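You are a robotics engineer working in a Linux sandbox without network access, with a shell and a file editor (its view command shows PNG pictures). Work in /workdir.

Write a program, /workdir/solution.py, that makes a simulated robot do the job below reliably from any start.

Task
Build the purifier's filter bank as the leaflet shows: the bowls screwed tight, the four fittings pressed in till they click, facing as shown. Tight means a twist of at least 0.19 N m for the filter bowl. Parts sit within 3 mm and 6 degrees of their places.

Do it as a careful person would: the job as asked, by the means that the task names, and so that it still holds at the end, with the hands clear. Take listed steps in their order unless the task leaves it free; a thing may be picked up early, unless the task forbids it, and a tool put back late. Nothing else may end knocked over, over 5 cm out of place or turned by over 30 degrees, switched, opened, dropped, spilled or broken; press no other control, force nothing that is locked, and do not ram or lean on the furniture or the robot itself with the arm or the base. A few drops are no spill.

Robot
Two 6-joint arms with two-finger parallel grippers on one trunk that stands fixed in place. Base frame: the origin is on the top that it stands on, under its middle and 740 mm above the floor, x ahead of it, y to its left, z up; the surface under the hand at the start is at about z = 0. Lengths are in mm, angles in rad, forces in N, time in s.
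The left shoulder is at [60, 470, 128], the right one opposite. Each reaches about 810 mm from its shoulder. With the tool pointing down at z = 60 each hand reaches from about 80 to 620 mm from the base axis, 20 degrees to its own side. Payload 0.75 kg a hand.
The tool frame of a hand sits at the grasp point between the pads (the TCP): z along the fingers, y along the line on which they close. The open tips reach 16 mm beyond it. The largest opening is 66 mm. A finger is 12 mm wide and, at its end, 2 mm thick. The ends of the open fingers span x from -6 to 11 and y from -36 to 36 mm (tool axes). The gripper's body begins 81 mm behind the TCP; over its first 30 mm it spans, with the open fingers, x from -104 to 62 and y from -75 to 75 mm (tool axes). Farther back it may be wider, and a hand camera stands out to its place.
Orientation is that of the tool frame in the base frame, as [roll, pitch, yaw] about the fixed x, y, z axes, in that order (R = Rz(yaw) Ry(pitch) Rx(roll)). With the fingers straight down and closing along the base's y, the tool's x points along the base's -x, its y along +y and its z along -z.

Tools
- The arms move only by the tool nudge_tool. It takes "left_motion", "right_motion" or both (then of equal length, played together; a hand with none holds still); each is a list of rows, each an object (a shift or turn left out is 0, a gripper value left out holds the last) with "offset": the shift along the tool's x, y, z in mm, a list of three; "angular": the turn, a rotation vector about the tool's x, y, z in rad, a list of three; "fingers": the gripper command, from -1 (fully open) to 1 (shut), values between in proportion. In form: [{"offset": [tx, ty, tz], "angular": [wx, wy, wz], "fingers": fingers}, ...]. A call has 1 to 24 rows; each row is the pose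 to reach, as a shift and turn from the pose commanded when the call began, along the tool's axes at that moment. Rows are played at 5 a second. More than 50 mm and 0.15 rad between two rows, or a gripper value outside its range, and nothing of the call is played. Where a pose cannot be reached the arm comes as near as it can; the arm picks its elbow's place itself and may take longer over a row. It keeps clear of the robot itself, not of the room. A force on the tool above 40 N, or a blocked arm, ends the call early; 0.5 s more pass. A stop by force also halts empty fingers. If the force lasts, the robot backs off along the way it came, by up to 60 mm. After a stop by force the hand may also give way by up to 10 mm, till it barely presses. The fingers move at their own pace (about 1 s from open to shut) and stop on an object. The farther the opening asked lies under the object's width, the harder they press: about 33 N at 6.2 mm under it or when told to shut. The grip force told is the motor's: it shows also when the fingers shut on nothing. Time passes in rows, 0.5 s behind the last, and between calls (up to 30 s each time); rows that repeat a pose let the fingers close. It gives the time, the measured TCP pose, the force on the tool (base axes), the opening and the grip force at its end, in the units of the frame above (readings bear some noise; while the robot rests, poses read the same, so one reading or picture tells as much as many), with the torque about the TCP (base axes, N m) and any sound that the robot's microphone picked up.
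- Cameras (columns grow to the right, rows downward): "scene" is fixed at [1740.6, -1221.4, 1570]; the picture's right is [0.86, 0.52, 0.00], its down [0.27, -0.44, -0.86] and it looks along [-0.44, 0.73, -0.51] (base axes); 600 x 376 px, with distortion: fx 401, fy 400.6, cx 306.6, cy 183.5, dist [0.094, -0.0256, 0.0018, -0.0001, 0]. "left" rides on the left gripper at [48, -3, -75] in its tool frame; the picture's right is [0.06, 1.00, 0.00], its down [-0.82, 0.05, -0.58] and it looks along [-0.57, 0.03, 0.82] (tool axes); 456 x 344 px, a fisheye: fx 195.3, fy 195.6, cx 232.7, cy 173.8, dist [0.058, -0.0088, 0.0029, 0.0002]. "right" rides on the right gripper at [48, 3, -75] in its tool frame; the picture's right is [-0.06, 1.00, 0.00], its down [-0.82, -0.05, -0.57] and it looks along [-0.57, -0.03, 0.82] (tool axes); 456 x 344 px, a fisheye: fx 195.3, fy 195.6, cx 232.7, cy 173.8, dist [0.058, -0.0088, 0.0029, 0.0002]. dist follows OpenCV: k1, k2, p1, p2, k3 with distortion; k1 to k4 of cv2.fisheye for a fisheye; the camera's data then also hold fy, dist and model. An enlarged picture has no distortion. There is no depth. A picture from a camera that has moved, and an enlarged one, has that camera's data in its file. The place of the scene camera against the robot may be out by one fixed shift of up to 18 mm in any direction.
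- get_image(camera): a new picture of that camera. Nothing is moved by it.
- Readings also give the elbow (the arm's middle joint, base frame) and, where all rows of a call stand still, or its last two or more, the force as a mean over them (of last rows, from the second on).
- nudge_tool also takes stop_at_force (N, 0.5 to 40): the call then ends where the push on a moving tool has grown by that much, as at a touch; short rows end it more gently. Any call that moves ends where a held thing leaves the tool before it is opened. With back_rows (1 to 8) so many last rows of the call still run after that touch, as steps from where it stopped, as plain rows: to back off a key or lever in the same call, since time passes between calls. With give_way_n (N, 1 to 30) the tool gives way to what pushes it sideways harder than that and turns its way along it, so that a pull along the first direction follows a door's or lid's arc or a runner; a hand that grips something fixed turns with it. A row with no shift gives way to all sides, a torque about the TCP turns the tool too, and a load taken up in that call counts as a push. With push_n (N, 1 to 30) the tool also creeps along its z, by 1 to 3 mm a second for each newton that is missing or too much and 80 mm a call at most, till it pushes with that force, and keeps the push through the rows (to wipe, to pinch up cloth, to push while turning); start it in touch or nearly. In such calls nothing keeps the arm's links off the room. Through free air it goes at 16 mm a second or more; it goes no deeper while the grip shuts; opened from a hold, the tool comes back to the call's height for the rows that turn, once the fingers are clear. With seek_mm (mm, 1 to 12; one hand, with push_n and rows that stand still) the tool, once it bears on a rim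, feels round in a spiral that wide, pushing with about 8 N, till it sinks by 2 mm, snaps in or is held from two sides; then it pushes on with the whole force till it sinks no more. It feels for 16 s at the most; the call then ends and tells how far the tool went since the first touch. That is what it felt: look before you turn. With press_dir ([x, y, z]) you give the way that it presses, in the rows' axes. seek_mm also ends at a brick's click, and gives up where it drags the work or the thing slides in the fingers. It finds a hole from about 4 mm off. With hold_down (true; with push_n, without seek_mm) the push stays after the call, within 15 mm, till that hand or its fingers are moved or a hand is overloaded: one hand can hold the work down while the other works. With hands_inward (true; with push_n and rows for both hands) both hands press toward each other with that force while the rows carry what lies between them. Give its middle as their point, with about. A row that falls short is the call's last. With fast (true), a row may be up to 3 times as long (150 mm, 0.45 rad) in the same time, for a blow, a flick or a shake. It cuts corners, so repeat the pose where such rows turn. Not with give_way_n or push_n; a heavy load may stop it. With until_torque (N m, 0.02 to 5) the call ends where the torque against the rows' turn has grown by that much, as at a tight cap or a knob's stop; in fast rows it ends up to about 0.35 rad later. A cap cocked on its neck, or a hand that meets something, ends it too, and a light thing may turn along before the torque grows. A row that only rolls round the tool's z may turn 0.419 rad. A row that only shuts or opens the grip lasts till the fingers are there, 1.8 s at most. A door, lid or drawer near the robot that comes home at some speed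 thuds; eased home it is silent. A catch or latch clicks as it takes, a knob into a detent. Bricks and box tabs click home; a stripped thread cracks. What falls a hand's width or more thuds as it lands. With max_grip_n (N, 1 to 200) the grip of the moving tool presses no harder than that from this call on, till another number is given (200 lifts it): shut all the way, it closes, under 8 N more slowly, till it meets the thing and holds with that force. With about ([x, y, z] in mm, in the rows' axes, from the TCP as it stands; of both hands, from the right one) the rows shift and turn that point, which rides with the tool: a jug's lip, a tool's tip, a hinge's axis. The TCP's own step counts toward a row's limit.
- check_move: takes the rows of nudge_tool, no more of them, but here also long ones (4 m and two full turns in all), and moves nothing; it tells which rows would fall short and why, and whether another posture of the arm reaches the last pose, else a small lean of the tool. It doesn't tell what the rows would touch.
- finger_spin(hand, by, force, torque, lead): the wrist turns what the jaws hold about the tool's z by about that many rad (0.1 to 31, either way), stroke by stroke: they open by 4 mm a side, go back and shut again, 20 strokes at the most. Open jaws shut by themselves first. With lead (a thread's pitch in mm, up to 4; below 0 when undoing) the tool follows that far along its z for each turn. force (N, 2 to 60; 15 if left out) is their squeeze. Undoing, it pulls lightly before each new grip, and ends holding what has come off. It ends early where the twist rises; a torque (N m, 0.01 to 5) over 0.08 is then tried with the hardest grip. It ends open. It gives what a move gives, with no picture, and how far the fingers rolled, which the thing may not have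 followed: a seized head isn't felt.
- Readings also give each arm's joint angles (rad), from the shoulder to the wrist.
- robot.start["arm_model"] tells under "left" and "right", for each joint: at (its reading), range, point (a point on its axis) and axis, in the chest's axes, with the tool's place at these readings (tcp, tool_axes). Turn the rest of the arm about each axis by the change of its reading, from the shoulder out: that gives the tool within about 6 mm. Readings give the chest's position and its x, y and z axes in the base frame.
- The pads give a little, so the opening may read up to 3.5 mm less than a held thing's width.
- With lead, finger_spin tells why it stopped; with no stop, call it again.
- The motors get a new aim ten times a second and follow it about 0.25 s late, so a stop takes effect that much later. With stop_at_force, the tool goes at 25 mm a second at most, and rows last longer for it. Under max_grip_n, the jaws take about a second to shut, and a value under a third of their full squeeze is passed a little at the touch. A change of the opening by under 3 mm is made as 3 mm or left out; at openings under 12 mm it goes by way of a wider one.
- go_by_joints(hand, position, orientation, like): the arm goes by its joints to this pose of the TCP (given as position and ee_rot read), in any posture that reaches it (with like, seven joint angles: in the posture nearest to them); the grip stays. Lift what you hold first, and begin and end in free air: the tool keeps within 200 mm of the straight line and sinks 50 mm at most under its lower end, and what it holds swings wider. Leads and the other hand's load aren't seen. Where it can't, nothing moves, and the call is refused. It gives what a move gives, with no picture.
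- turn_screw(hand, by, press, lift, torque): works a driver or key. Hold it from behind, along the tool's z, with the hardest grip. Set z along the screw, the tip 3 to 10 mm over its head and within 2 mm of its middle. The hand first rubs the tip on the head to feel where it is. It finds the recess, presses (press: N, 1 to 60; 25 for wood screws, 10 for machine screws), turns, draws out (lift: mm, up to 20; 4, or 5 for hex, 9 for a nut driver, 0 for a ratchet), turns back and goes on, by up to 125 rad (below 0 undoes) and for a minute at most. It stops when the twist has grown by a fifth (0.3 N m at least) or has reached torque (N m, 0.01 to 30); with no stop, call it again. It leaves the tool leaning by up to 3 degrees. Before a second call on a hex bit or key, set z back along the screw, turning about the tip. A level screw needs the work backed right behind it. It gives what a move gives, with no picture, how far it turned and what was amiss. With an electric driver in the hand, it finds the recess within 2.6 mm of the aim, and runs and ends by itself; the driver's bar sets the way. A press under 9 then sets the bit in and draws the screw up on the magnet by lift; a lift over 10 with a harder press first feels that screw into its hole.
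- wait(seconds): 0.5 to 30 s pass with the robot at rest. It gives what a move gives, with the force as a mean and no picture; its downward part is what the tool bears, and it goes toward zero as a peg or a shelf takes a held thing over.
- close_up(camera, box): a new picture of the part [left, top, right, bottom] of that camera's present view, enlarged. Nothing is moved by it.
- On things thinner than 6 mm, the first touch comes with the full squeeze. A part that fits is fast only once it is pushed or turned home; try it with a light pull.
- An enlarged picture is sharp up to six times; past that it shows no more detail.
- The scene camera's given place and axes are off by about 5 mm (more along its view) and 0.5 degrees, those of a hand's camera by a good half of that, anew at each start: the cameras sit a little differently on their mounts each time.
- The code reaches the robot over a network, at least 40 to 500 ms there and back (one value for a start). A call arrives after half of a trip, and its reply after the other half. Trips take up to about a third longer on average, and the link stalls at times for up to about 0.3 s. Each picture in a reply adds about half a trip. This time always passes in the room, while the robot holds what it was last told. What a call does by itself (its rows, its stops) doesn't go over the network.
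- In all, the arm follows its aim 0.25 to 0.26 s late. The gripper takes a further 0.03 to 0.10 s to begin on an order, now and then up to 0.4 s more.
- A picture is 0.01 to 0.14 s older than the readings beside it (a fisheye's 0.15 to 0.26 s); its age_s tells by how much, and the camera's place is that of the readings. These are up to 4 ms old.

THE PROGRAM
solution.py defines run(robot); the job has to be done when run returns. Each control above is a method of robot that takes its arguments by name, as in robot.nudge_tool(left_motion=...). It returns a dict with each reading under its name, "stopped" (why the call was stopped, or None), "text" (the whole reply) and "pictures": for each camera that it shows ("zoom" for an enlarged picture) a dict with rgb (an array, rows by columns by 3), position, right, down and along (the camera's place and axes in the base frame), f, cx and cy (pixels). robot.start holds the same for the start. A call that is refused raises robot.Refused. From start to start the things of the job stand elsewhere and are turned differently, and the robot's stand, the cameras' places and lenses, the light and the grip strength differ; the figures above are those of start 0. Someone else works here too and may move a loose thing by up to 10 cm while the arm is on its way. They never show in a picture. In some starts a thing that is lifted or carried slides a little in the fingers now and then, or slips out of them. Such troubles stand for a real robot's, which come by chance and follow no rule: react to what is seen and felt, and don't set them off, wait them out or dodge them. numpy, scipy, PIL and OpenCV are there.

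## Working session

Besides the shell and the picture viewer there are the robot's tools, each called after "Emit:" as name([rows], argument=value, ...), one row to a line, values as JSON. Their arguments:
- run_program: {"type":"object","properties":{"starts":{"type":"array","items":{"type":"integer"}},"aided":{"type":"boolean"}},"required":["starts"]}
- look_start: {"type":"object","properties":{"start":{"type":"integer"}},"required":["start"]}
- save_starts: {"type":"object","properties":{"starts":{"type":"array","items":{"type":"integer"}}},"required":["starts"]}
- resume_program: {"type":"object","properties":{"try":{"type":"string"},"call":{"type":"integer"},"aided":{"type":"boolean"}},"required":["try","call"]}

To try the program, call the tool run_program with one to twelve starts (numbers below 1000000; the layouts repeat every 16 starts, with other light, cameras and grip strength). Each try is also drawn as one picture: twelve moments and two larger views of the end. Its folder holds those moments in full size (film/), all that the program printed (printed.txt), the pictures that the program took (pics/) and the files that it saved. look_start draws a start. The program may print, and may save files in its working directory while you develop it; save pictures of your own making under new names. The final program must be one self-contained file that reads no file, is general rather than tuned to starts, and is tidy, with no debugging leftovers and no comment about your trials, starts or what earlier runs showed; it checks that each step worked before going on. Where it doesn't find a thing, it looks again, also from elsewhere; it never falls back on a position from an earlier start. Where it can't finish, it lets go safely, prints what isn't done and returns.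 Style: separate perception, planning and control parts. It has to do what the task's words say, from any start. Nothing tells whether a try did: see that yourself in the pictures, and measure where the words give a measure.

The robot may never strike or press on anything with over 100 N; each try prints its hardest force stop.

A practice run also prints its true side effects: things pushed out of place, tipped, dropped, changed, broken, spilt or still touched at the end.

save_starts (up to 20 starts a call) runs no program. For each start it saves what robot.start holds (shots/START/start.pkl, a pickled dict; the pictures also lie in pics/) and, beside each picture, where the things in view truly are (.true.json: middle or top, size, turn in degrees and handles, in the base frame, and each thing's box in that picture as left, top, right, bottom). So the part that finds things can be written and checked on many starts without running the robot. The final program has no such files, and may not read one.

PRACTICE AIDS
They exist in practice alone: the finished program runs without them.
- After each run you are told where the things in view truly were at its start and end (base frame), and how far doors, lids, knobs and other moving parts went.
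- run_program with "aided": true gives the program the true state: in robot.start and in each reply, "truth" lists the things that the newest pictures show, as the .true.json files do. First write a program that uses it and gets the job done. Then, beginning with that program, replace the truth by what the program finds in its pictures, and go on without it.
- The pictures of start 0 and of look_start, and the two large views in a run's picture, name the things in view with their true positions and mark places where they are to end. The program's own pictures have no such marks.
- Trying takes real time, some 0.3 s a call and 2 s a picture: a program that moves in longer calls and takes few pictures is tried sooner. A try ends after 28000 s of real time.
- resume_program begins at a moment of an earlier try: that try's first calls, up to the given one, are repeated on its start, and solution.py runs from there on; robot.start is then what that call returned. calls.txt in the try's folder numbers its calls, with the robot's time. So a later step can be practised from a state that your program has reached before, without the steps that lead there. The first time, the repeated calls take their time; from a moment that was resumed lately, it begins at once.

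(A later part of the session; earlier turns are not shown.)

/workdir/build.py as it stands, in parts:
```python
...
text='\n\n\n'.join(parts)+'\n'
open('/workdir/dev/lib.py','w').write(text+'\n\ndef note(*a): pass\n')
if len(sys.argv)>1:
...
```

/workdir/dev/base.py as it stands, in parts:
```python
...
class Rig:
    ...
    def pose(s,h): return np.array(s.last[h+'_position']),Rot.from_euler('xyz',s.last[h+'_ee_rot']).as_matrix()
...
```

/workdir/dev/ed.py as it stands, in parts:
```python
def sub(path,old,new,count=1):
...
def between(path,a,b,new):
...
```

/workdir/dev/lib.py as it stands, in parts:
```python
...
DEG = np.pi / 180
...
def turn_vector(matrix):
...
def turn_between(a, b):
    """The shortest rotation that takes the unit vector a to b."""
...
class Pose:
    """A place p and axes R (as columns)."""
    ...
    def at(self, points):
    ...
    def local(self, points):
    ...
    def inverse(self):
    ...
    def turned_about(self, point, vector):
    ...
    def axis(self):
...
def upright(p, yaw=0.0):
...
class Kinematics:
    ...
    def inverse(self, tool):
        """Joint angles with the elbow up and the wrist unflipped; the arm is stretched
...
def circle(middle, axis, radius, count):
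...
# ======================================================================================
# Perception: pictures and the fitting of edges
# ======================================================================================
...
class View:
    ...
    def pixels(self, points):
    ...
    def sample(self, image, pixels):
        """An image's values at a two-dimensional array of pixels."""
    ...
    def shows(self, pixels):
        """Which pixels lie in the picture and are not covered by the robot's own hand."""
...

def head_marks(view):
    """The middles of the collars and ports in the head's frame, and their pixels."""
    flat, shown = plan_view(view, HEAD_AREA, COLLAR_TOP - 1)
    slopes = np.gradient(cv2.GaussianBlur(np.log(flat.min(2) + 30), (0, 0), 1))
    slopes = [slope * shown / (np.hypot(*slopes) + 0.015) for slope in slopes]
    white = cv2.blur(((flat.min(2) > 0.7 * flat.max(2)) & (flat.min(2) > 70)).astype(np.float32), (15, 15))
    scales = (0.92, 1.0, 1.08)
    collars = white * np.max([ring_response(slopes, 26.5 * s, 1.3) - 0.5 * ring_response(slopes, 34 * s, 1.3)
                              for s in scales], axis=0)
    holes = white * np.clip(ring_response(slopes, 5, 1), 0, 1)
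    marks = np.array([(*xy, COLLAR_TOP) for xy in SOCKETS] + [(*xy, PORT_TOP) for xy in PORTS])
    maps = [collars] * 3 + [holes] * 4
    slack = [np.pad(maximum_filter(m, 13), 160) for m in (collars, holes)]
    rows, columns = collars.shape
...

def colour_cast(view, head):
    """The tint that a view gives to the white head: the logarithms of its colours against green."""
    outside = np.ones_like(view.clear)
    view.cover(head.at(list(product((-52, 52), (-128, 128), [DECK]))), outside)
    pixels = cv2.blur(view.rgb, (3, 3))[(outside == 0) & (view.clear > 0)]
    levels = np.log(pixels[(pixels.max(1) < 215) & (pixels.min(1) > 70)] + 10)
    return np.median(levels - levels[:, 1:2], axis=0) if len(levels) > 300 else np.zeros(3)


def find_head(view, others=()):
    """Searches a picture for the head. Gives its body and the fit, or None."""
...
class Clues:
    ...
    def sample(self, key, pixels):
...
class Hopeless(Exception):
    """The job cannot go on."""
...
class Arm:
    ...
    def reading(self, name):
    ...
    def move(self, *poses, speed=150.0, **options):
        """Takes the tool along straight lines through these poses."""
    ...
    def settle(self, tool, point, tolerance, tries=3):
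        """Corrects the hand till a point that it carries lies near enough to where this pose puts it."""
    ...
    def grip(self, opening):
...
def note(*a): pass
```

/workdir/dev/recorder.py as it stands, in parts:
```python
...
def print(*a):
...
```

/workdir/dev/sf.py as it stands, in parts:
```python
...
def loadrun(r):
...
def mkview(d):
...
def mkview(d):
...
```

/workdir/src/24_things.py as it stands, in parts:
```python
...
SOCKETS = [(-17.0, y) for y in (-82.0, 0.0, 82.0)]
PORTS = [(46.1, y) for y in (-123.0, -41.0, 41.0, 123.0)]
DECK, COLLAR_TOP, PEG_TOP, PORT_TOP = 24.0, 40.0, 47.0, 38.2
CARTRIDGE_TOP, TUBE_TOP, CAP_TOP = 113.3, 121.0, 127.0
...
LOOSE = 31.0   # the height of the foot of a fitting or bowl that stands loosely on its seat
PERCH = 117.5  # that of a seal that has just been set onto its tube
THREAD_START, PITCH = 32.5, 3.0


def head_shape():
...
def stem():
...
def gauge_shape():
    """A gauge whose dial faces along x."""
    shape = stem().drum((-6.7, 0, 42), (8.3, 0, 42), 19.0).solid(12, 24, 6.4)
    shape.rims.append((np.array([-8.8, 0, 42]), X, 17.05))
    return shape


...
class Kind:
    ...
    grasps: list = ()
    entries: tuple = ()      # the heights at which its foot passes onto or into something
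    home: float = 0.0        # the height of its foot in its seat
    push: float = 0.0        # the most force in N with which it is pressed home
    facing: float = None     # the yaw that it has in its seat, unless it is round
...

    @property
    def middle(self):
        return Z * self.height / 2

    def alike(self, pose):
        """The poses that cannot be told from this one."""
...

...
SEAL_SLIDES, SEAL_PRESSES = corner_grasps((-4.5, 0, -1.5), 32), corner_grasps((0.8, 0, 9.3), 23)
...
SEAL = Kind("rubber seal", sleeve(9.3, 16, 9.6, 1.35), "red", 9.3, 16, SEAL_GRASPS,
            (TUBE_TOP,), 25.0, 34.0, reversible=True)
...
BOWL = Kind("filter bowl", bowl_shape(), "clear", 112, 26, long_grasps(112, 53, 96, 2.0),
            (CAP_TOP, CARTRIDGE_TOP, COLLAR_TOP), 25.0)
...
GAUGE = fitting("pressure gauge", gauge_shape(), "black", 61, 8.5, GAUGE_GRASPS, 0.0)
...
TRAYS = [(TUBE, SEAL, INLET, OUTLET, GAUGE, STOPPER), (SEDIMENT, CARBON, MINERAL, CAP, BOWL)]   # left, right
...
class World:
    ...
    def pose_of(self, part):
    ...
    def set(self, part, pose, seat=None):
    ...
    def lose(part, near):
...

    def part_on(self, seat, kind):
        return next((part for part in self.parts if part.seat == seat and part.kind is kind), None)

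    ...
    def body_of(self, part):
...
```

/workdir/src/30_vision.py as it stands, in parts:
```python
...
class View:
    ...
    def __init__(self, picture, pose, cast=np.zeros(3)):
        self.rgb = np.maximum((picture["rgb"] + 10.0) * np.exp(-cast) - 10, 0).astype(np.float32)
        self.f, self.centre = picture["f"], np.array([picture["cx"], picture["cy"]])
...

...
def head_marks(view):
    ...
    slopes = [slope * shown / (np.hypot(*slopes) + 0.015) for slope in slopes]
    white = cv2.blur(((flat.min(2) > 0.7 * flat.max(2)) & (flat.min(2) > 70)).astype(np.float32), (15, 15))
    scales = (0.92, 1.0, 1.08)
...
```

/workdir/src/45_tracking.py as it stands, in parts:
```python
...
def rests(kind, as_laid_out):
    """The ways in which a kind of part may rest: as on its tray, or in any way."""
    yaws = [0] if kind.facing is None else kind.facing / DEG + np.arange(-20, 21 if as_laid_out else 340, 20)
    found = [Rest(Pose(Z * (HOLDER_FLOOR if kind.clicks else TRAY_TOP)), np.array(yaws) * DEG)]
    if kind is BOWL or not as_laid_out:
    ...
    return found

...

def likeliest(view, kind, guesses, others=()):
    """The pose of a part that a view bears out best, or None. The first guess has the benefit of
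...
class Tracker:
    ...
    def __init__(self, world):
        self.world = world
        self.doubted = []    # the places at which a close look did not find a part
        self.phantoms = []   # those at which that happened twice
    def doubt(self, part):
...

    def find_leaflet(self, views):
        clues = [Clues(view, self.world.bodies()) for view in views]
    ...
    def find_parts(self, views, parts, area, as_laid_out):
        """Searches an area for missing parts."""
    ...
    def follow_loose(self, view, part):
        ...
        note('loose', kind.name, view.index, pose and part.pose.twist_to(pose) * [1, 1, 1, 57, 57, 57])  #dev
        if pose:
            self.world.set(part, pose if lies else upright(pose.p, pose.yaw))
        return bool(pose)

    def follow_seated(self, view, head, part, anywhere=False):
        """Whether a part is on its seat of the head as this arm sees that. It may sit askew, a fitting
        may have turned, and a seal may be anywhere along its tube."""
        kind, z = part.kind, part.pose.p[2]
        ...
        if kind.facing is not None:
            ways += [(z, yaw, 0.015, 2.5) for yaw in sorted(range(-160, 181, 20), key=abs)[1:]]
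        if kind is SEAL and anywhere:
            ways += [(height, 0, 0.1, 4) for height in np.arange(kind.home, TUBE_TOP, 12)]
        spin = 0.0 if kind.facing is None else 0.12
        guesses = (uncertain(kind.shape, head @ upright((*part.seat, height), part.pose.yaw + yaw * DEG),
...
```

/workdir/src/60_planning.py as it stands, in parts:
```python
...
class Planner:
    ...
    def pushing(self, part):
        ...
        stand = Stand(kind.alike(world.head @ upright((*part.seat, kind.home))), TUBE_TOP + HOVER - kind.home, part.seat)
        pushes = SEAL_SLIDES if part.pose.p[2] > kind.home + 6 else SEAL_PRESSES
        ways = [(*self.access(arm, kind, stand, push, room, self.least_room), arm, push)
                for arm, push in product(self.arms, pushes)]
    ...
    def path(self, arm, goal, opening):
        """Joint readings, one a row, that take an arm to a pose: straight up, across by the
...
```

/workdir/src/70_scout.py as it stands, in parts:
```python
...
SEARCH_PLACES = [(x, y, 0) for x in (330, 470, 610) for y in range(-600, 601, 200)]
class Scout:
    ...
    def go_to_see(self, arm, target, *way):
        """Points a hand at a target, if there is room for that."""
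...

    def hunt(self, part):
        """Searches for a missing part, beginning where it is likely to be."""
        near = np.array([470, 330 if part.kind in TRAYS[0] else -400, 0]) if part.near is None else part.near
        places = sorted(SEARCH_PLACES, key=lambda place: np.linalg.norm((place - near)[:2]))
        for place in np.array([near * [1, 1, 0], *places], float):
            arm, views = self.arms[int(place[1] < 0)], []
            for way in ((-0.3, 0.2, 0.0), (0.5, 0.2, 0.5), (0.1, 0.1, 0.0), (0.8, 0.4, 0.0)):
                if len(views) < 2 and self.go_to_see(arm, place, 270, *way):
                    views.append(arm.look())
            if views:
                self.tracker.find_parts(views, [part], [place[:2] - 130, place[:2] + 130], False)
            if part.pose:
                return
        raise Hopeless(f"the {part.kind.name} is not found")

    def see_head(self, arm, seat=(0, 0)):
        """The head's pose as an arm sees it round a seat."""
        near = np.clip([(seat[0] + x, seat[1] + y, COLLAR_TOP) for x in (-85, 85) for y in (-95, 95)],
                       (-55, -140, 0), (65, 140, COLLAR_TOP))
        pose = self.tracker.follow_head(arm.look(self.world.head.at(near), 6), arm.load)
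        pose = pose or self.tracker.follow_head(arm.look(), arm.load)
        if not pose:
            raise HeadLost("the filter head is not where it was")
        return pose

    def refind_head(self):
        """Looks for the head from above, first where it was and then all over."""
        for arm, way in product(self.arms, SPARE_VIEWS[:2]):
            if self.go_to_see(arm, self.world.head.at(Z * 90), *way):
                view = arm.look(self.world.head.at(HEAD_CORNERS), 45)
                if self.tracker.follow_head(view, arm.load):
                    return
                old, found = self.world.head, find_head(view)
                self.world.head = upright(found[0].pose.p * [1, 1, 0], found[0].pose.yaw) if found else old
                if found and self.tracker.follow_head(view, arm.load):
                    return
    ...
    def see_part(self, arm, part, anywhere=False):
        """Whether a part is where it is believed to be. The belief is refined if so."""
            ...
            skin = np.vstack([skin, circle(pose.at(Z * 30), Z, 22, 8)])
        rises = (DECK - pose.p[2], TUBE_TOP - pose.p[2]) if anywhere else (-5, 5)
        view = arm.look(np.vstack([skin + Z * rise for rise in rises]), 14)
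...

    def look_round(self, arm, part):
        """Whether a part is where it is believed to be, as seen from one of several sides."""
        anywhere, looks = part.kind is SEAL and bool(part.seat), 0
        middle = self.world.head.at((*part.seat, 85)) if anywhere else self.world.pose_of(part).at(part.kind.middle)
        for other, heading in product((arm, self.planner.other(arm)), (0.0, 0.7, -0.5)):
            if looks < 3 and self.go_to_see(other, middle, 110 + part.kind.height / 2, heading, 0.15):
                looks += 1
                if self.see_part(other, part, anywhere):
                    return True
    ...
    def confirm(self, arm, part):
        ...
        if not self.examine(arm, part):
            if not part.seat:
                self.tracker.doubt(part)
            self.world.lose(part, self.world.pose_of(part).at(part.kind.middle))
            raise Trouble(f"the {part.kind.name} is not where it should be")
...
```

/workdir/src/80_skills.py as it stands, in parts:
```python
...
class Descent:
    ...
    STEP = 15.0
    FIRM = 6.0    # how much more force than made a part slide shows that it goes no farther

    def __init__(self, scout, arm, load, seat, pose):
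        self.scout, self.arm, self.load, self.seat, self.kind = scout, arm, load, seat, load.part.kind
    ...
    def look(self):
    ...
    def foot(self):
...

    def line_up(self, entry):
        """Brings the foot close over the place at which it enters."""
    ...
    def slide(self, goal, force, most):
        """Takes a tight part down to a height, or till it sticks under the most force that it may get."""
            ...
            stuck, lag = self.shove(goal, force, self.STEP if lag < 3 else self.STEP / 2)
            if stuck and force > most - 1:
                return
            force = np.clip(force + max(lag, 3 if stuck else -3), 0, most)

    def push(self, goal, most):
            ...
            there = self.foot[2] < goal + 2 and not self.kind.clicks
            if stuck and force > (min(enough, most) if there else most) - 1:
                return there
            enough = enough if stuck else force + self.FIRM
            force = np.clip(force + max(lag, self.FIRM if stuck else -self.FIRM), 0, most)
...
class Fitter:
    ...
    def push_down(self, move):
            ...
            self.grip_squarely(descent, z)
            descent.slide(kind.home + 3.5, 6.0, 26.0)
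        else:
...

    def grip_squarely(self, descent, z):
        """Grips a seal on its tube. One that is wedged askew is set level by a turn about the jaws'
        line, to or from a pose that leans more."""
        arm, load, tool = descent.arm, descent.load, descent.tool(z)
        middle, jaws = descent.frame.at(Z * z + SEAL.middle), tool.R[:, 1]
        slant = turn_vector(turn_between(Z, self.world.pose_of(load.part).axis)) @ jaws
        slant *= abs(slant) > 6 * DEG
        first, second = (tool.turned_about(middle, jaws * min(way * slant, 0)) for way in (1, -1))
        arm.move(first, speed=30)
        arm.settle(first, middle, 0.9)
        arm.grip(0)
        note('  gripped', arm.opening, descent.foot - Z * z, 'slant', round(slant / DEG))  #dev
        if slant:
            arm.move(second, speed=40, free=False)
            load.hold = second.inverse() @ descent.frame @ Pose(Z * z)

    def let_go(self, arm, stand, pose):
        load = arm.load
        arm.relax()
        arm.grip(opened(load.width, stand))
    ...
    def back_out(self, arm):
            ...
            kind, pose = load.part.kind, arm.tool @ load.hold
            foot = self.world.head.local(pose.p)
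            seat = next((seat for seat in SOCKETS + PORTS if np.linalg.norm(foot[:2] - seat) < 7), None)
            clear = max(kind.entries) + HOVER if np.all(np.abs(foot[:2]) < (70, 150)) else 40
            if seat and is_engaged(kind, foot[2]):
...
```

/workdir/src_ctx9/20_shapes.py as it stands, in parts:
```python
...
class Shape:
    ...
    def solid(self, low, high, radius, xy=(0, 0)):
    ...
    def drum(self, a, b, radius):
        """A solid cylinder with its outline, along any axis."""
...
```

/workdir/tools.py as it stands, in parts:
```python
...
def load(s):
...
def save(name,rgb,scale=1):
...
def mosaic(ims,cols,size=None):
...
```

```bash
cd /workdir && grep -h "\] cast" runs/025_start*/out.txt | awk '{$1="";$2="";printf "%s;",$0}'; echo; cat dev/sf.py | head -30; cat > dev/t43.py <<'E'
from sf import *
import lib,glob
src=open('/workdir/dev/lib.py').read()
a=src.index('def head_marks'); b=src.index('def colour_cast')
runs=['025_start32','025_start17','025_start46','025_start35','024_start29']
for thr in ('0.7','0.55','0.4'):
    exec(src[a:b].replace('0.7 * flat.max',thr+' * flat.max'),lib.__dict__)
    for r in runs:
        d=loadrun(r); out=[]
        for v in d['views'][:10 if '32' in r else 6]:
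            view=mkview(v); f=find_head(view); out.append(f'{f[1].share:.2f}' if f else '----')
        print(thr,r,*out,(100*colour_cast(view,f[0].pose)).round() if f else '')
E
cd dev && OMP_NUM_THREADS=1 python3 t43.py
```

```text
  cast left [ 6. 0. -7.];  cast right [ 12. 0. -12.];  cast left [ 4. 0. -3.];  cast right [-1. 0. -2.];  cast left [ 2. 0. -3.];  cast right [ 1. 0. -0.];  cast left [ 3. 0. -1.];  cast right [ 2. 0. -1.];  cast left [ 1. 0. -2.];  cast right [ 8. 0. -5.];  cast left [ 8. 0. -7.];  cast right [ 1. 0. -2.];  cast left [-0. 0. -2.];  cast right [ 2. 0. -2.];  cast left [ 6. 0. -9.];  cast right [ 2. 0. -7.];  cast left [ 5. 0. -3.];  cast right [ 4. 0. -2.];  cast left [1. 0. 3.];  cast right [0. 0. 2.];  cast left [ 2. 0. -2.];  cast right [-1. 0. 0.];
"""offline shape fitting"""
import sys,pickle,cv2,numpy as np
sys.path[:0]=['/workdir','/workdir/dev']
from lib import *
from tools import save,mosaic
np.set_printoptions(suppress=True,linewidth=200,precision=2)
def loadrun(r):
    d=pickle.load(open(f'/workdir/runs/{r}/log.pkl','rb'))
    for v in d['views']:
        if 'png' in v: v['rgb']=cv2.imdecode(v['png'],1)
    return d
def mkview(d):
    v=View(d,Pose(d['p'],d['R'])); v.q=d['q']; v.tool=Pose(*d['tool']); v.opening=d['opening']; v.side=d['side']; return v
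def overlay(v,bodies,sc=2,spacing=5,col=(255,0,255),others=None,img=None):
    im=cv2.resize(v.rgb.astype(np.uint8),None,fx=sc,fy=sc,interpolation=cv2.INTER_CUBIC) if img is None else img
    for b in bodies:
        p,t=visible_edges(v,b,bodies if others is None else others,spacing)
        for u in v.pixels(p): cv2.circle(im,tuple(np.round((u+.5)*sc-.5).astype(int)),1,col,-1)
    return im
def shapefit(views,make,params,free,reaches=(14,10,6,4,3,3),sig=0.5):
    """make(params)->(Shape,Pose). free: names. each view gets a small camera shift."""
    params=dict(params); base=[v.pose for v in views]; off=np.zeros((len(views),3))
    def pts(par,k,o,step):
        s,pose=make(par); v=views[k]; eye=pose.local(base[k].p+o)
        return s,pose,eye
    for reach in reaches:
        J=[];r=[];F=[]
        for k,v in enumerate(views):
            v.pose=base[k].shifted(off[k])
            s,pose=make(params); eye=pose.local(v.pose.p)
0.7 025_start32 ---- ---- ---- ---- 0.62 ---- ---- ---- ---- ---- 
0.7 025_start17 0.82 0.81 0.80 0.82 0.76 0.82 [ 6.  0. -9.]
0.7 025_start46 0.70 0.76 0.76 0.82 0.71 0.78 [1. 0. 1.]
0.7 025_start35 0.80 0.78 0.76 0.83 0.73 0.81 [ 3.  0. -5.]
0.7 024_start29 0.81 0.73 0.59 0.75 0.69 0.68 [ 1.  0. -4.]
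0.55 025_start32 0.60 0.65 0.65 0.68 0.62 0.69 0.65 0.65 0.68 0.63 [ 28.   0. -26.]
0.55 025_start17 0.82 0.81 0.80 0.82 0.76 0.82 [ 6.  0. -9.]
0.55 025_start46 0.70 0.76 0.76 0.82 0.71 0.78 [1. 0. 1.]
0.55 025_start35 0.80 0.78 0.76 0.83 0.73 0.81 [ 3.  0. -5.]
0.55 024_start29 0.81 0.73 0.59 0.75 0.69 0.68 [ 1.  0. -4.]
0.4 025_start32 0.60 0.65 0.65 0.68 0.62 0.69 0.65 0.66 0.68 0.63 [ 28.   0. -26.]
0.4 025_start17 0.82 0.81 0.80 0.82 0.76 0.82 [ 6.  0. -9.]
0.4 025_start46 0.70 0.76 0.76 0.82 0.71 0.78 [1. 0. 1.]
0.4 025_start35 0.80 0.78 0.76 0.83 0.73 0.81 [ 3.  0. -5.]
0.4 024_start29 0.81 0.73 0.59 0.75 0.69 0.68 [ 1.  0. -4.]
```

Emit:
save_starts(starts=[48,49,50,51,52,53,54,55,56,57,58,59,60,61,62,63,64,65,66,67])

```text
shots/48: start.pkl, pics/000_scene.true.json, pics/000_right.true.json, pics/000_left.true.json
shots/49: start.pkl, pics/000_scene.true.json, pics/000_right.true.json, pics/000_left.true.json
shots/50: start.pkl, pics/000_scene.true.json, pics/000_right.true.json, pics/000_left.true.json
shots/51: start.pkl, pics/000_scene.true.json, pics/000_right.true.json, pics/000_left.true.json
shots/52: start.pkl, pics/000_scene.true.json, pics/000_right.true.json, pics/000_left.true.json
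shots/53: start.pkl, pics/000_scene.true.json, pics/000_right.true.json, pics/000_left.true.json
shots/54: start.pkl, pics/000_scene.true.json, pics/000_right.true.json, pics/000_left.true.json
shots/55: start.pkl, pics/000_scene.true.json, pics/000_right.true.json, pics/000_left.true.json
shots/56: start.pkl, pics/000_scene.true.json, pics/000_right.true.json, pics/000_left.true.json
shots/57: start.pkl, pics/000_scene.true.json, pics/000_right.true.json, pics/000_left.true.json
shots/58: start.pkl, pics/000_scene.true.json, pics/000_right.true.json, pics/000_left.true.json
shots/59: start.pkl, pics/000_scene.true.json, pics/000_right.true.json, pics/000_left.true.json
shots/60: start.pkl, pics/000_scene.true.json, pics/000_right.true.json, pics/000_left.true.json
shots/61: start.pkl, pics/000_scene.true.json, pics/000_right.true.json, pics/000_left.true.json
shots/62: start.pkl, pics/000_scene.true.json, pics/000_right.true.json, pics/000_left.true.json
shots/63: start.pkl, pics/000_scene.true.json, pics/000_right.true.json, pics/000_left.true.json
shots/64: start.pkl, pics/000_scene.true.json, pics/000_right.true.json, pics/000_left.true.json
shots/65: start.pkl, pics/000_scene.true.json, pics/000_right.true.json, pics/000_left.true.json
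shots/66: start.pkl, pics/000_scene.true.json, pics/000_right.true.json, pics/000_left.true.json
shots/67: start.pkl, pics/000_scene.true.json, pics/000_right.true.json, pics/000_left.true.json
```

```bash
cd /workdir && ls shots | tr '\n' ' '; cat tools.py | head -30
```

```text
0 1 10 11 12 13 14 15 2 3 4 48 49 5 50 51 52 53 54 55 56 57 58 59 6 60 61 62 63 64 65 66 67 7 8 9 import pickle, json, numpy as np, cv2
def load(s):
    return pickle.load(open(f'/workdir/shots/{s}/start.pkl','rb'))
def truth(s):
    return json.load(open(f'/workdir/shots/{s}/pics/000_scene.true.json'))['things']
def save(name,rgb,scale=1):
    if scale!=1: rgb=cv2.resize(rgb,None,fx=scale,fy=scale,interpolation=cv2.INTER_CUBIC)
    cv2.imwrite('/workdir/view/'+name,cv2.cvtColor(rgb,cv2.COLOR_RGB2BGR))
def proj(c,P):
    P=np.atleast_2d(np.asarray(P,float))-c['position']
    x,y,z=P@c['right'],P@c['down'],P@c['along']
    m=c.get('model'); fy=c.get('fy',c['f'])
    if m=='fisheye':
        r=np.hypot(x,y)+1e-12; t=np.arctan2(r,z); k=c['dist']
        td=t*(1+k[0]*t**2+k[1]*t**4+k[2]*t**6+k[3]*t**8)
        return np.c_[c['cx']+c['f']*td*x/r,c['cy']+fy*td*y/r]
    x,y=x/z,y/z
    if m=='radial':
        k1,k2,p1,p2,k3=c['dist']; r2=x*x+y*y; s=1+k1*r2+k2*r2**2+k3*r2**3
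        x,y=x*s+2*p1*x*y+p2*(r2+2*x*x),y*s+p1*(r2+2*y*y)+2*p2*x*y
    return np.c_[c['cx']+c['f']*x,c['cy']+fy*y]
def mosaic(ims,cols,size=None):
    if size: ims=[cv2.resize(i,size,interpolation=cv2.INTER_AREA if i.shape[1]>size[0] else cv2.INTER_CUBIC) for i in ims]
    h=max(i.shape[0] for i in ims); w=max(i.shape[1] for i in ims)
    rows=(len(ims)+cols-1)//cols
    out=np.zeros((rows*h,cols*w,3),np.uint8)
    for k,i in enumerate(ims):
        out[k//cols*h:k//cols*h+i.shape[0],k%cols*w:k%cols*w+i.shape[1]]=i
    return out
```

```bash
cd /workdir && python3 - <<'E'
from tools import *
ims=[]
for s in range(48,68):
    d=load(s)
    for c in ('left','right'):
        i=d['pictures'][c]['rgb'][30:260,80:380].copy(); i=cv2.resize(i,None,fx=.6,fy=.6,interpolation=cv2.INTER_AREA); cv2.putText(i,f'{s}{c[0]}',(3,14),0,.5,(255,0,255),1); ims.append(i)
save('a.png',mosaic(ims,8))
E
```

```text
(no output)
```

View /workdir/view/a.png

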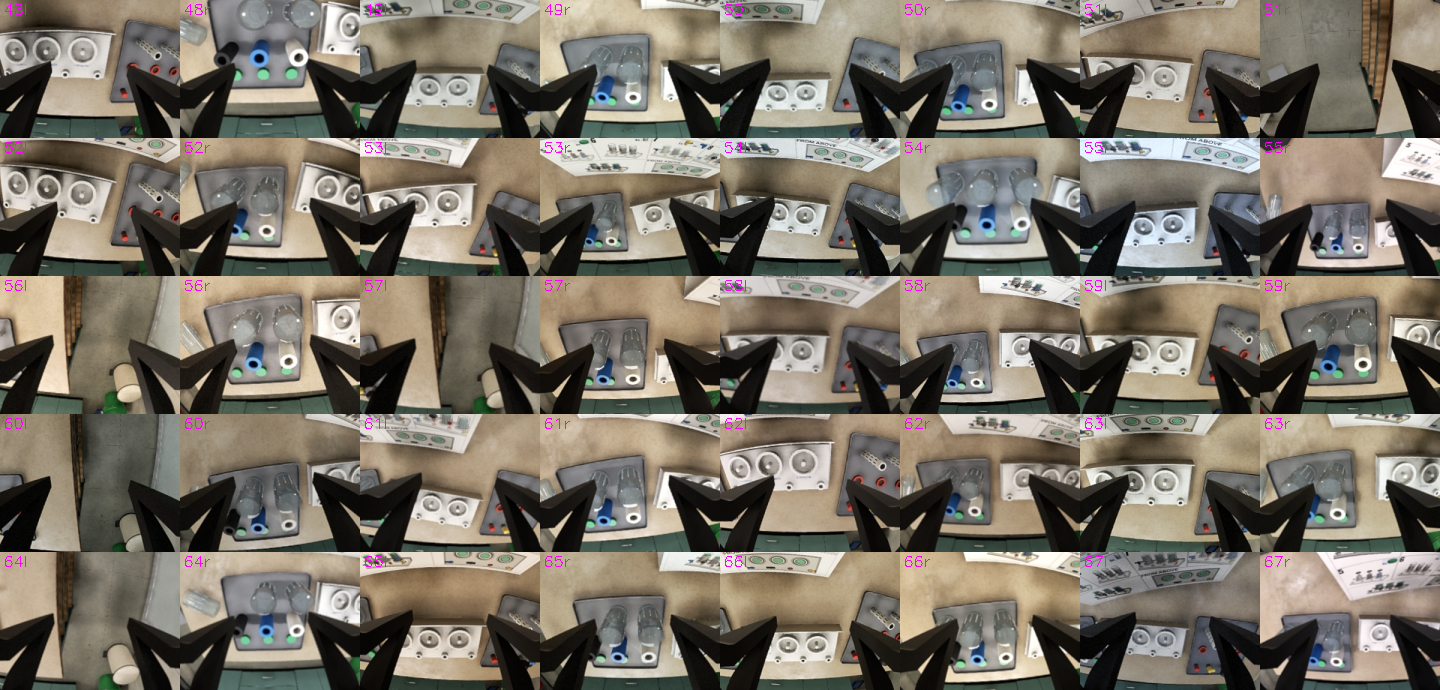

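```bash
cd /workdir/dev && cat > t44.py <<'E'
from showv import *
import glob,collections
rows=[];ims=[]
for r in sorted(glob.glob('/workdir/runs/02[45]_start*')):
    r=r.split('/')[-1]; d=loadrun(r)
    for f in d['fits']:
        if f['name']=='pressure gauge' and f['share']>.33:
            v=mkview(d['views'][f['view']]); p=Pose(*f['pose']); eye=p.local(v.pose.p)-[0,0,42]; side=np.sign(eye[0]); ang=np.degrees(np.arcsin((abs(eye[0])-8.5)/np.linalg.norm(eye)))
            pts=p.at(np.vstack([circle(np.array([8.6*side,0,42]),X,rad,10) for rad in (6,11)])); px=v.pixels(pts); ok=v.shows(px)
            if ok.sum()<8: continue
            lev=np.log(np.median(v.sample(v.rgb,px[None])[0][ok].min(1))+10)-np.log(np.percentile(v.rgb.max(2),75)+10)
            rows.append((side,ang,lev,r,f['view'],f['who'],f['share']))
    del d
R=np.array([x[:3] for x in rows])
for s in (1,-1):
    for lo,hi in ((-9,3),(3,8),(8,15),(15,30),(30,90)):
        m=(R[:,0]==s)&(R[:,1]>=lo)&(R[:,1]<hi)
        if m.any(): print(s,lo,hi,m.sum(),np.percentile(R[m,2],[0,5,50,95,100]))
print([(x[3][4:],x[4],x[0],round(x[1]),round(x[2],1)) for x in rows if x[1]>8 and (x[2]<-1.1)==(x[0]>0)][:30])
E
OMP_NUM_THREADS=1 python3 t44.py
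```

```text
1 -9 3 41 [-2.12 -2.06 -1.62 -1.22 -0.68]
1 8 15 1 [0. 0. 0. 0. 0.]
1 15 30 30 [-1.38 -1.31 -0.07  0.1   0.11]
-1 -9 3 90 [-2.03 -1.83 -1.45 -0.23 -0.17]
-1 8 15 3 [-0.64 -0.64 -0.63 -0.57 -0.56]
-1 15 30 5 [-1.26 -1.17 -0.8  -0.75 -0.74]
[('start19', 326, np.float64(-1.0), 12, np.float32(-0.6)), ('start22', 336, np.float64(-1.0), 13, np.float32(-0.6)), ('start25', 345, np.float64(-1.0), 17, np.float32(-0.8)), ('start27', 282, np.float64(-1.0), 15, np.float32(-0.8)), ('start29', 316, np.float64(-1.0), 18, np.float32(-0.7)), ('start29', 332, np.float64(-1.0), 20, np.float32(-0.8)), ('start30', 301, np.float64(-1.0), 13, np.float32(-0.6)), ('start46', 38, np.float64(1.0), 19, np.float32(-1.2)), ('start46', 41, np.float64(1.0), 19, np.float32(-1.2)), ('start46', 45, np.float64(1.0), 18, np.float32(-1.2)), ('start46', 49, np.float64(1.0), 19, np.float32(-1.2)), ('start46', 50, np.float64(1.0), 18, np.float32(-1.4)), ('start46', 56, np.float64(1.0), 19, np.float32(-1.2)), ('start46', 57, np.float64(1.0), 19, np.float32(-1.4)), ('start46', 61, np.float64(1.0), 19, np.float32(-1.2))]
```

```bash
cd /workdir && python3 - <<'E'
import re,glob
num=lambda s:[float(x) for x in re.findall(r'-?\d+\.?\d*',s)]
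for d in sorted(glob.glob('runs/025_start*')):
    on=False
    for l in open(d+'/out.txt'):
        t=l.split('] ',1)[-1]
        if 'STEP' in t: step=t
        if t.startswith('MOVE') and 'seal' in step: on=True; ps=[]; hd=t.split('hd/lean')[1].strip()
        elif on and t.startswith('  push'): n=num(t); ps.append(f'{n[3]:.1f}')
        elif on and t.startswith('seated'): on=False; print(d[-2:],hd,*ps,num(t)[1:6])
E
```

```text
17 [10, 33] 117.7 117.6 117.5 117.6 117.4 [0.1, -0.4, 117.5, 1.2, 0.1]
34 [20, 33] 119.3 117.9 117.7 117.9 117.5 117.5 [0.5, 1.0, 118.0, 0.7, 1.2]
34 [-20, 15] 117.8 117.7 117.3 117.2 117.1 [0.8, -0.2, 117.0, 0.6, 0.1]
35 [-90, 40] 117.9 117.8 117.5 117.4 117.4 [-0.1, -0.2, 117.3, 0.1, -0.2]
37 [10, 40] 121.0 120.9 120.7 120.5 120.5 [0.2, 0.0, 119.5, 0.7, 0.8]
37 [0, 25] 119.7 119.3 119.2 119.1 118.9 [-0.5, 0.2, 118.7, -0.2, 0.7]
38 [10, 33] 119.3 118.2 118.1 118.0 118.3 [-0.3, -0.7, 118.0, 1.3, -0.1]
39 [-60, 33] 120.9 117.9 117.2 116.8 [-0.8, 0.0, 117.1, 0.1, 0.7]
41 [-60, 33] 119.8 118.0 117.0 116.7 [0.5, -0.5, 117.1, 0.8, -0.4]
41 [-40, 25] 120.0 117.5 117.3 117.3 117.1 116.9 [-0.0, -0.7, 116.6, 1.1, -1.0]
41 [-10, 15] 118.0 117.3 116.9 [-0.3, -0.8, 117.3, 0.2, 0.2]
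43 [-70, 33] 120.6 118.6 118.3 118.2 118.1 [-0.0, -0.3, 117.0, 1.1, -1.3]
43 [-20, 15] 118.8 118.3 117.9 117.8 117.8 [-0.2, -0.7, 118.4, 0.5, 0.2]
43 [-10, 15] 119.8 119.1 118.2 118.0 118.0 [1.2, 0.2, 117.9, 0.1, -0.5]
45 [-60, 33] 122.8 122.2 121.9 120.4 118.4 118.5 [0.5, -0.7, 116.7, 8.2, -7.8]
45 [-40, 25] 119.2 117.4 116.4 [-0.8, -0.8, 117.8, 8.7, 4.2]
45 [-10, 15] 119.5 117.6 116.8 [-0.0, -0.8, 117.0, -0.7, 0.2]
47 [10, 33] 119.9 118.9 118.7 118.9 118.8 [0.2, -0.2, 118.2, 1.6, -0.1]
47 [-10, 15] 119.9 119.0 118.8 118.8 118.8 [-0.5, -0.1, 118.6, -1.0, 0.5]
```

```bash
cd /workdir && cat dev/ed.py && python3 - <<'E'
import sys; sys.path.insert(0,'dev')
from ed import *
sub('30_vision.py','0.7 * flat.max(2)','0.4 * flat.max(2)')
sub('30_vision.py','np.maximum((picture["rgb"] + 10.0) * np.exp(-cast) - 10, 0)','np.clip((picture["rgb"] + 10.0) * np.exp(-cast) - 10, 0, 255)')
sub('80_skills.py','''    FIRM = 6.0    # how much more force than made a part slide shows that it goes no farther
''','''    FIRM = 6.0       # how much more force than made a part slide shows that it goes no farther
    STRAIN = 27.0    # the reading in N that keeps well short of a stop by force, at which the arm backs off
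''')
sub('80_skills.py','''    def line_up(self, entry):''','''    @property
    def strained(self):
        return self.arm.reading("wrist_force")[2] > self.STRAIN

    def line_up(self, entry):''')
sub('80_skills.py','''            if stuck and force > most - 1:
                return
            force = np.clip(force + max(lag, 3 if stuck else -3), 0, most)''','''            if stuck and (force > most - 1 or self.strained):
                return
            force = np.clip(force + max(lag, 3 if stuck else -3) * (not self.strained), 0, most)''')
sub('80_skills.py','''            if stuck and force > (min(enough, most) if there else most) - 1:
                return there
''','''            if stuck and (force > most - 1 or there and (force > enough - 1 or self.strained)):
                return there
''')
sub('80_skills.py','descent.slide(kind.home + 3.5, 6.0, 26.0)','descent.slide(SLID, 6.0, 22.0)')
sub('24_things.py','''THREAD_START, PITCH''','''SLID = 34.0    # that of a seal that has been slid down as far as the fingers go beside it
THREAD_START, PITCH''')
sub('60_planning.py','''        pushes = SEAL_SLIDES if part.pose.p[2] > kind.home + 6 else SEAL_PRESSES
''','''        askew = part.pose.axis[2] < np.cos(6 * DEG)
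        pushes = SEAL_SLIDES if part.pose.p[2] > SLID + (-1 if askew else 4) else SEAL_PRESSES
''')
between('80_skills.py','    def grip_squarely','    def let_go','''    def grip_squarely(self, descent, z):
        """Grips a seal on its tube, and sets it level if it is wedged askew. About the jaws' line
        the hand turns to or from a pose that leans more; across it, only well above the collar."""
        arm, load, tool = descent.arm, descent.load, descent.tool(z)
        middle, jaws = descent.frame.at(Z * z + SEAL.middle), tool.R[:, 1]
        slant = turn_vector(turn_between(Z, self.world.pose_of(load.part).axis))
        slant *= np.linalg.norm(slant) > 5 * DEG
        pitch = slant @ jaws
        first = tool.turned_about(middle, jaws * min(pitch, 0) + (slant - pitch * jaws) * (z > COLLAR_TOP + 8))
        second = tool.turned_about(middle, jaws * min(-pitch, 0))
        arm.move(first, speed=30)
        arm.settle(first, middle, 0.9)
        arm.grip(0)
        note('  gripped', arm.opening, descent.foot - Z * z, 'slant', round(pitch / DEG), round(np.linalg.norm(slant) / DEG))  #dev
        if slant.any():
            arm.move(second, speed=40, free=False)
            load.hold = second.inverse() @ descent.frame @ Pose(Z * z)

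''')
E
grep -n "def grip_squarely" -A22 src/80_skills.py | tail -8
```

```text
def sub(path,old,new,count=1):
    path='/workdir/src/'+path
    s=open(path).read(); assert old in s,(path,old); open(path,'w').write(s.replace(old,new,count))
def between(path,a,b,new):
    path='/workdir/src/'+path
    s=open(path).read(); i=s.index(a); j=s.index(b,i) if b else len(s); open(path,'w').write(s[:i]+new+s[j:])
313-            arm.move(second, speed=40, free=False)
314-            load.hold = second.inverse() @ descent.frame @ Pose(Z * z)
315-
316-    def let_go(self, arm, stand, pose):
317-        load = arm.load
318-        arm.relax()
319-        arm.grip(opened(load.width, stand))
320-        arm.load = None
```

```bash
cd /workdir && python3 - <<'E'
import sys; sys.path.insert(0,'dev')
from ed import *
# gauge facing
sub('24_things.py','''    shape = stem().drum((-6.7, 0, 42), (8.3, 0, 42), 19.0).solid(12, 24, 6.4)
''','''    shape = stem().drum((-6.7, 0, 42), DIAL, 19.0).solid(12, 24, 6.4)
''')
sub('24_things.py','''THREAD_START, PITCH = 32.5, 3.0
''','''THREAD_START, PITCH = 32.5, 3.0
DIAL = np.array([8.3, 0.0, 42.0])
''')
sub('45_tracking.py','''    yaws = [0] if kind.facing is None else kind.facing / DEG + np.arange(-20, 21 if as_laid_out else 340, 20)
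''','''    turned = 20 if as_laid_out else 80 if kind is GAUGE else 180
    yaws = [0] if kind.facing is None else kind.facing / DEG + np.arange(-turned, turned + 1, 20)
''')
sub('45_tracking.py','''def likeliest(''','''def dial_first(view, pose):
    """A gauge's pose, turned round if a view shows its black back in the place of its white dial, or the reverse."""
    eye = pose.local(view.pose.p) - DIAL * Z
    pixels = view.pixels(pose.at(circle(DIAL * [np.sign(eye[0]), 1, 1], X, 8, 20)))
    if abs(eye[0]) - DIAL[0] < 0.15 * np.linalg.norm(eye) or not view.shows(pixels).all():
        return pose
    level = np.median(view.sample(view.rgb, pixels[None])[0].min(1)) / np.percentile(view.rgb.max(2), 75)
    return pose @ upright((0, 0, 0), np.pi) if (level < 0.35 if eye[0] > 0 else level > 0.72) else pose


def likeliest(''')
sub('45_tracking.py','''        if pose:
            self.world.set(part, pose if lies else upright(pose.p, pose.yaw))
''','''        if pose:
            pose = dial_first(view, pose) if kind is GAUGE else pose
            self.world.set(part, pose if lies else upright(pose.p, pose.yaw))
''')
sub('45_tracking.py','''        may have turned, and a seal may be anywhere along its tube."""''','''        may have turned, and if so told it may be stuck anywhere on its way down."""''')
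sub('45_tracking.py','''            ways += [(z, yaw, 0.015, 2.5) for yaw in sorted(range(-160, 181, 20), key=abs)[1:]]
        if kind is SEAL and anywhere:
            ways += [(height, 0, 0.1, 4) for height in np.arange(kind.home, TUBE_TOP, 12)]
''','''            ways += [(z, yaw, 0.015, 2.5) for yaw in sorted(range(-160, 181, 20), key=abs)[1:9 if kind is GAUGE else None]]
        if anywhere:
            ways += [(height, 0, 0.1, 4) for height in np.arange(kind.home, kind.entries[0], 12)]
''')
between('45_tracking.py','        self.doubted = []','    def find_leaflet','''        self.phantoms = []   # things that a search took for parts, and a close look did not

''')
between('70_scout.py','    def hunt(','    def see_head','''    def hunt(self, part):
        """Searches for a missing part, beginning where it is likely to be."""
        near = np.array([470, 330 if part.kind in TRAYS[0] else -400, 0]) if part.near is None else part.near
        places = sorted(SEARCH_PLACES, key=lambda place: np.linalg.norm((place - near)[:2]))
        self.tracker.phantoms = []
        if not self.search_seat(part, near) and not any(
                self.search_table(part, place) for place in np.array([near * [1, 1, 0], *places], float)):
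            raise Hopeless(f"the {part.kind.name} is not found")

    def search_seat(self, part, near):
        """Whether a missing part sits on a seat over which it was lost."""
        world, kind = self.world, part.kind
        seat = world.seat_under(near, 30)
        if seat not in (PORTS if kind.clicks else SOCKETS) or world.part_on(seat, kind):
            return False
        part.pose, part.seat = upright((*seat, LOOSE if kind is BOWL or kind.clicks else kind.home), kind.facing or 0.0), seat
        if not self.look_round(self.arms[int(seat[1] < 0)], part, True):
            world.lose(part, near)
        return bool(part.pose)

    def search_table(self, part, place):
        """Whether a missing part is found round a place, and stands up to a close look."""
        arm, views, near = self.arms[int(place[1] < 0)], [], part.near
        for way in ((-0.3, 0.2, 0.0), (0.5, 0.2, 0.5), (0.1, 0.1, 0.0), (0.8, 0.4, 0.0)):
            if len(views) < 2 and self.go_to_see(arm, place, 270, *way):
                views.append(arm.look())
        for _ in range(2 if views else 0):
            self.tracker.find_parts(views, [part], [place[:2] - 130, place[:2] + 130], False)
            if not part.pose or self.look_round(arm, part):
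                break
            self.tracker.phantoms.append(self.world.body_of(part))
            self.world.lose(part, near)
        return bool(part.pose)

''')
sub('70_scout.py','''        rises = (DECK - pose.p[2], TUBE_TOP - pose.p[2]) if anywhere else (-5, 5)''','''        rises = np.array([part.kind.home, part.kind.entries[0]]) - pose.p[2] if anywhere else (-5, 5)''')
sub('70_scout.py','''    def look_round(self, arm, part):''','''    def look_round(self, arm, part, anywhere=False):''')
sub('70_scout.py','''        anywhere, looks = part.kind is SEAL and bool(part.seat), 0
        middle = self.world.head.at((*part.seat, 85)) if anywhere else self.world.pose_of(part).at(part.kind.middle)
''','''        on_tube, looks = part.kind is SEAL and bool(part.seat), 0
        middle = self.world.head.at((*part.seat, 85)) if on_tube else self.world.pose_of(part).at(part.kind.middle)
''')
sub('70_scout.py','if self.see_part(other, part, anywhere):','if self.see_part(other, part, anywhere or on_tube):')
sub('70_scout.py','''            if not part.seat:
                self.tracker.doubt(part)
''','')
sub('24_things.py','''    def part_on(self, seat, kind):''','''    def seat_under(self, point, reach):
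        return next((seat for seat in SOCKETS + PORTS if np.linalg.norm(self.head.local(point)[:2] - seat) < reach), None)

    def part_on(self, seat, kind):''')
sub('80_skills.py','''            foot = self.world.head.local(pose.p)
            seat = next((seat for seat in SOCKETS + PORTS if np.linalg.norm(foot[:2] - seat) < 7), None)
''','''            foot, seat = self.world.head.local(pose.p), self.world.seat_under(pose.p, 7)
''')
E
grep -n "phantom\|doubt" src/*.py | cut -c1-140; sed -n 1,60p src/20_shapes.py | grep -n "def drum" -A9
```

```text
src/45_tracking.py:8:# The share of its edges from which on a part counts as seen, if not the usual one, and as beyond doubt.
src/45_tracking.py:49:    the doubt, and the others are tried only while none fits well."""
src/45_tracking.py:67:        self.phantoms = []   # things that a search took for parts, and a close look did not
src/45_tracking.py:77:        clues = [Clues(view, self.world.bodies() + self.phantoms) for view in views]
src/70_scout.py:116:        self.tracker.phantoms = []
src/70_scout.py:142:            self.tracker.phantoms.append(self.world.body_of(part))
src/80_skills.py:129:        self.doubt = self.PAD_MOMENT * np.tan(lean_of(grasp.tool))
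src/80_skills.py:158:            free = 0.0 if arm.twist > self.RISING + self.doubt else self.FREE_RUN - part.turned
src/80_skills.py:167:            if twist > self.TIGHT + self.doubt or head_yaws and wrap(head_yaws[0] - head_yaws[-1]) > 2.5 * DEG:
43:    def drum(self, a, b, radius):
44-        """A solid cylinder with its outline, along any axis."""
45-        a, b = np.array(a, float), np.array(b, float)
46-        axis = unit(b - a)
47-        self.rims += [(a, axis, radius), (b, axis, radius)]
48-        self.walls.append((a, b, radius))
49-        self.solids.append((a + 0.3 * axis, b - 0.3 * axis, radius - 0.1))
50-        return self
51-
52-    def block(self, x, y, z):
```

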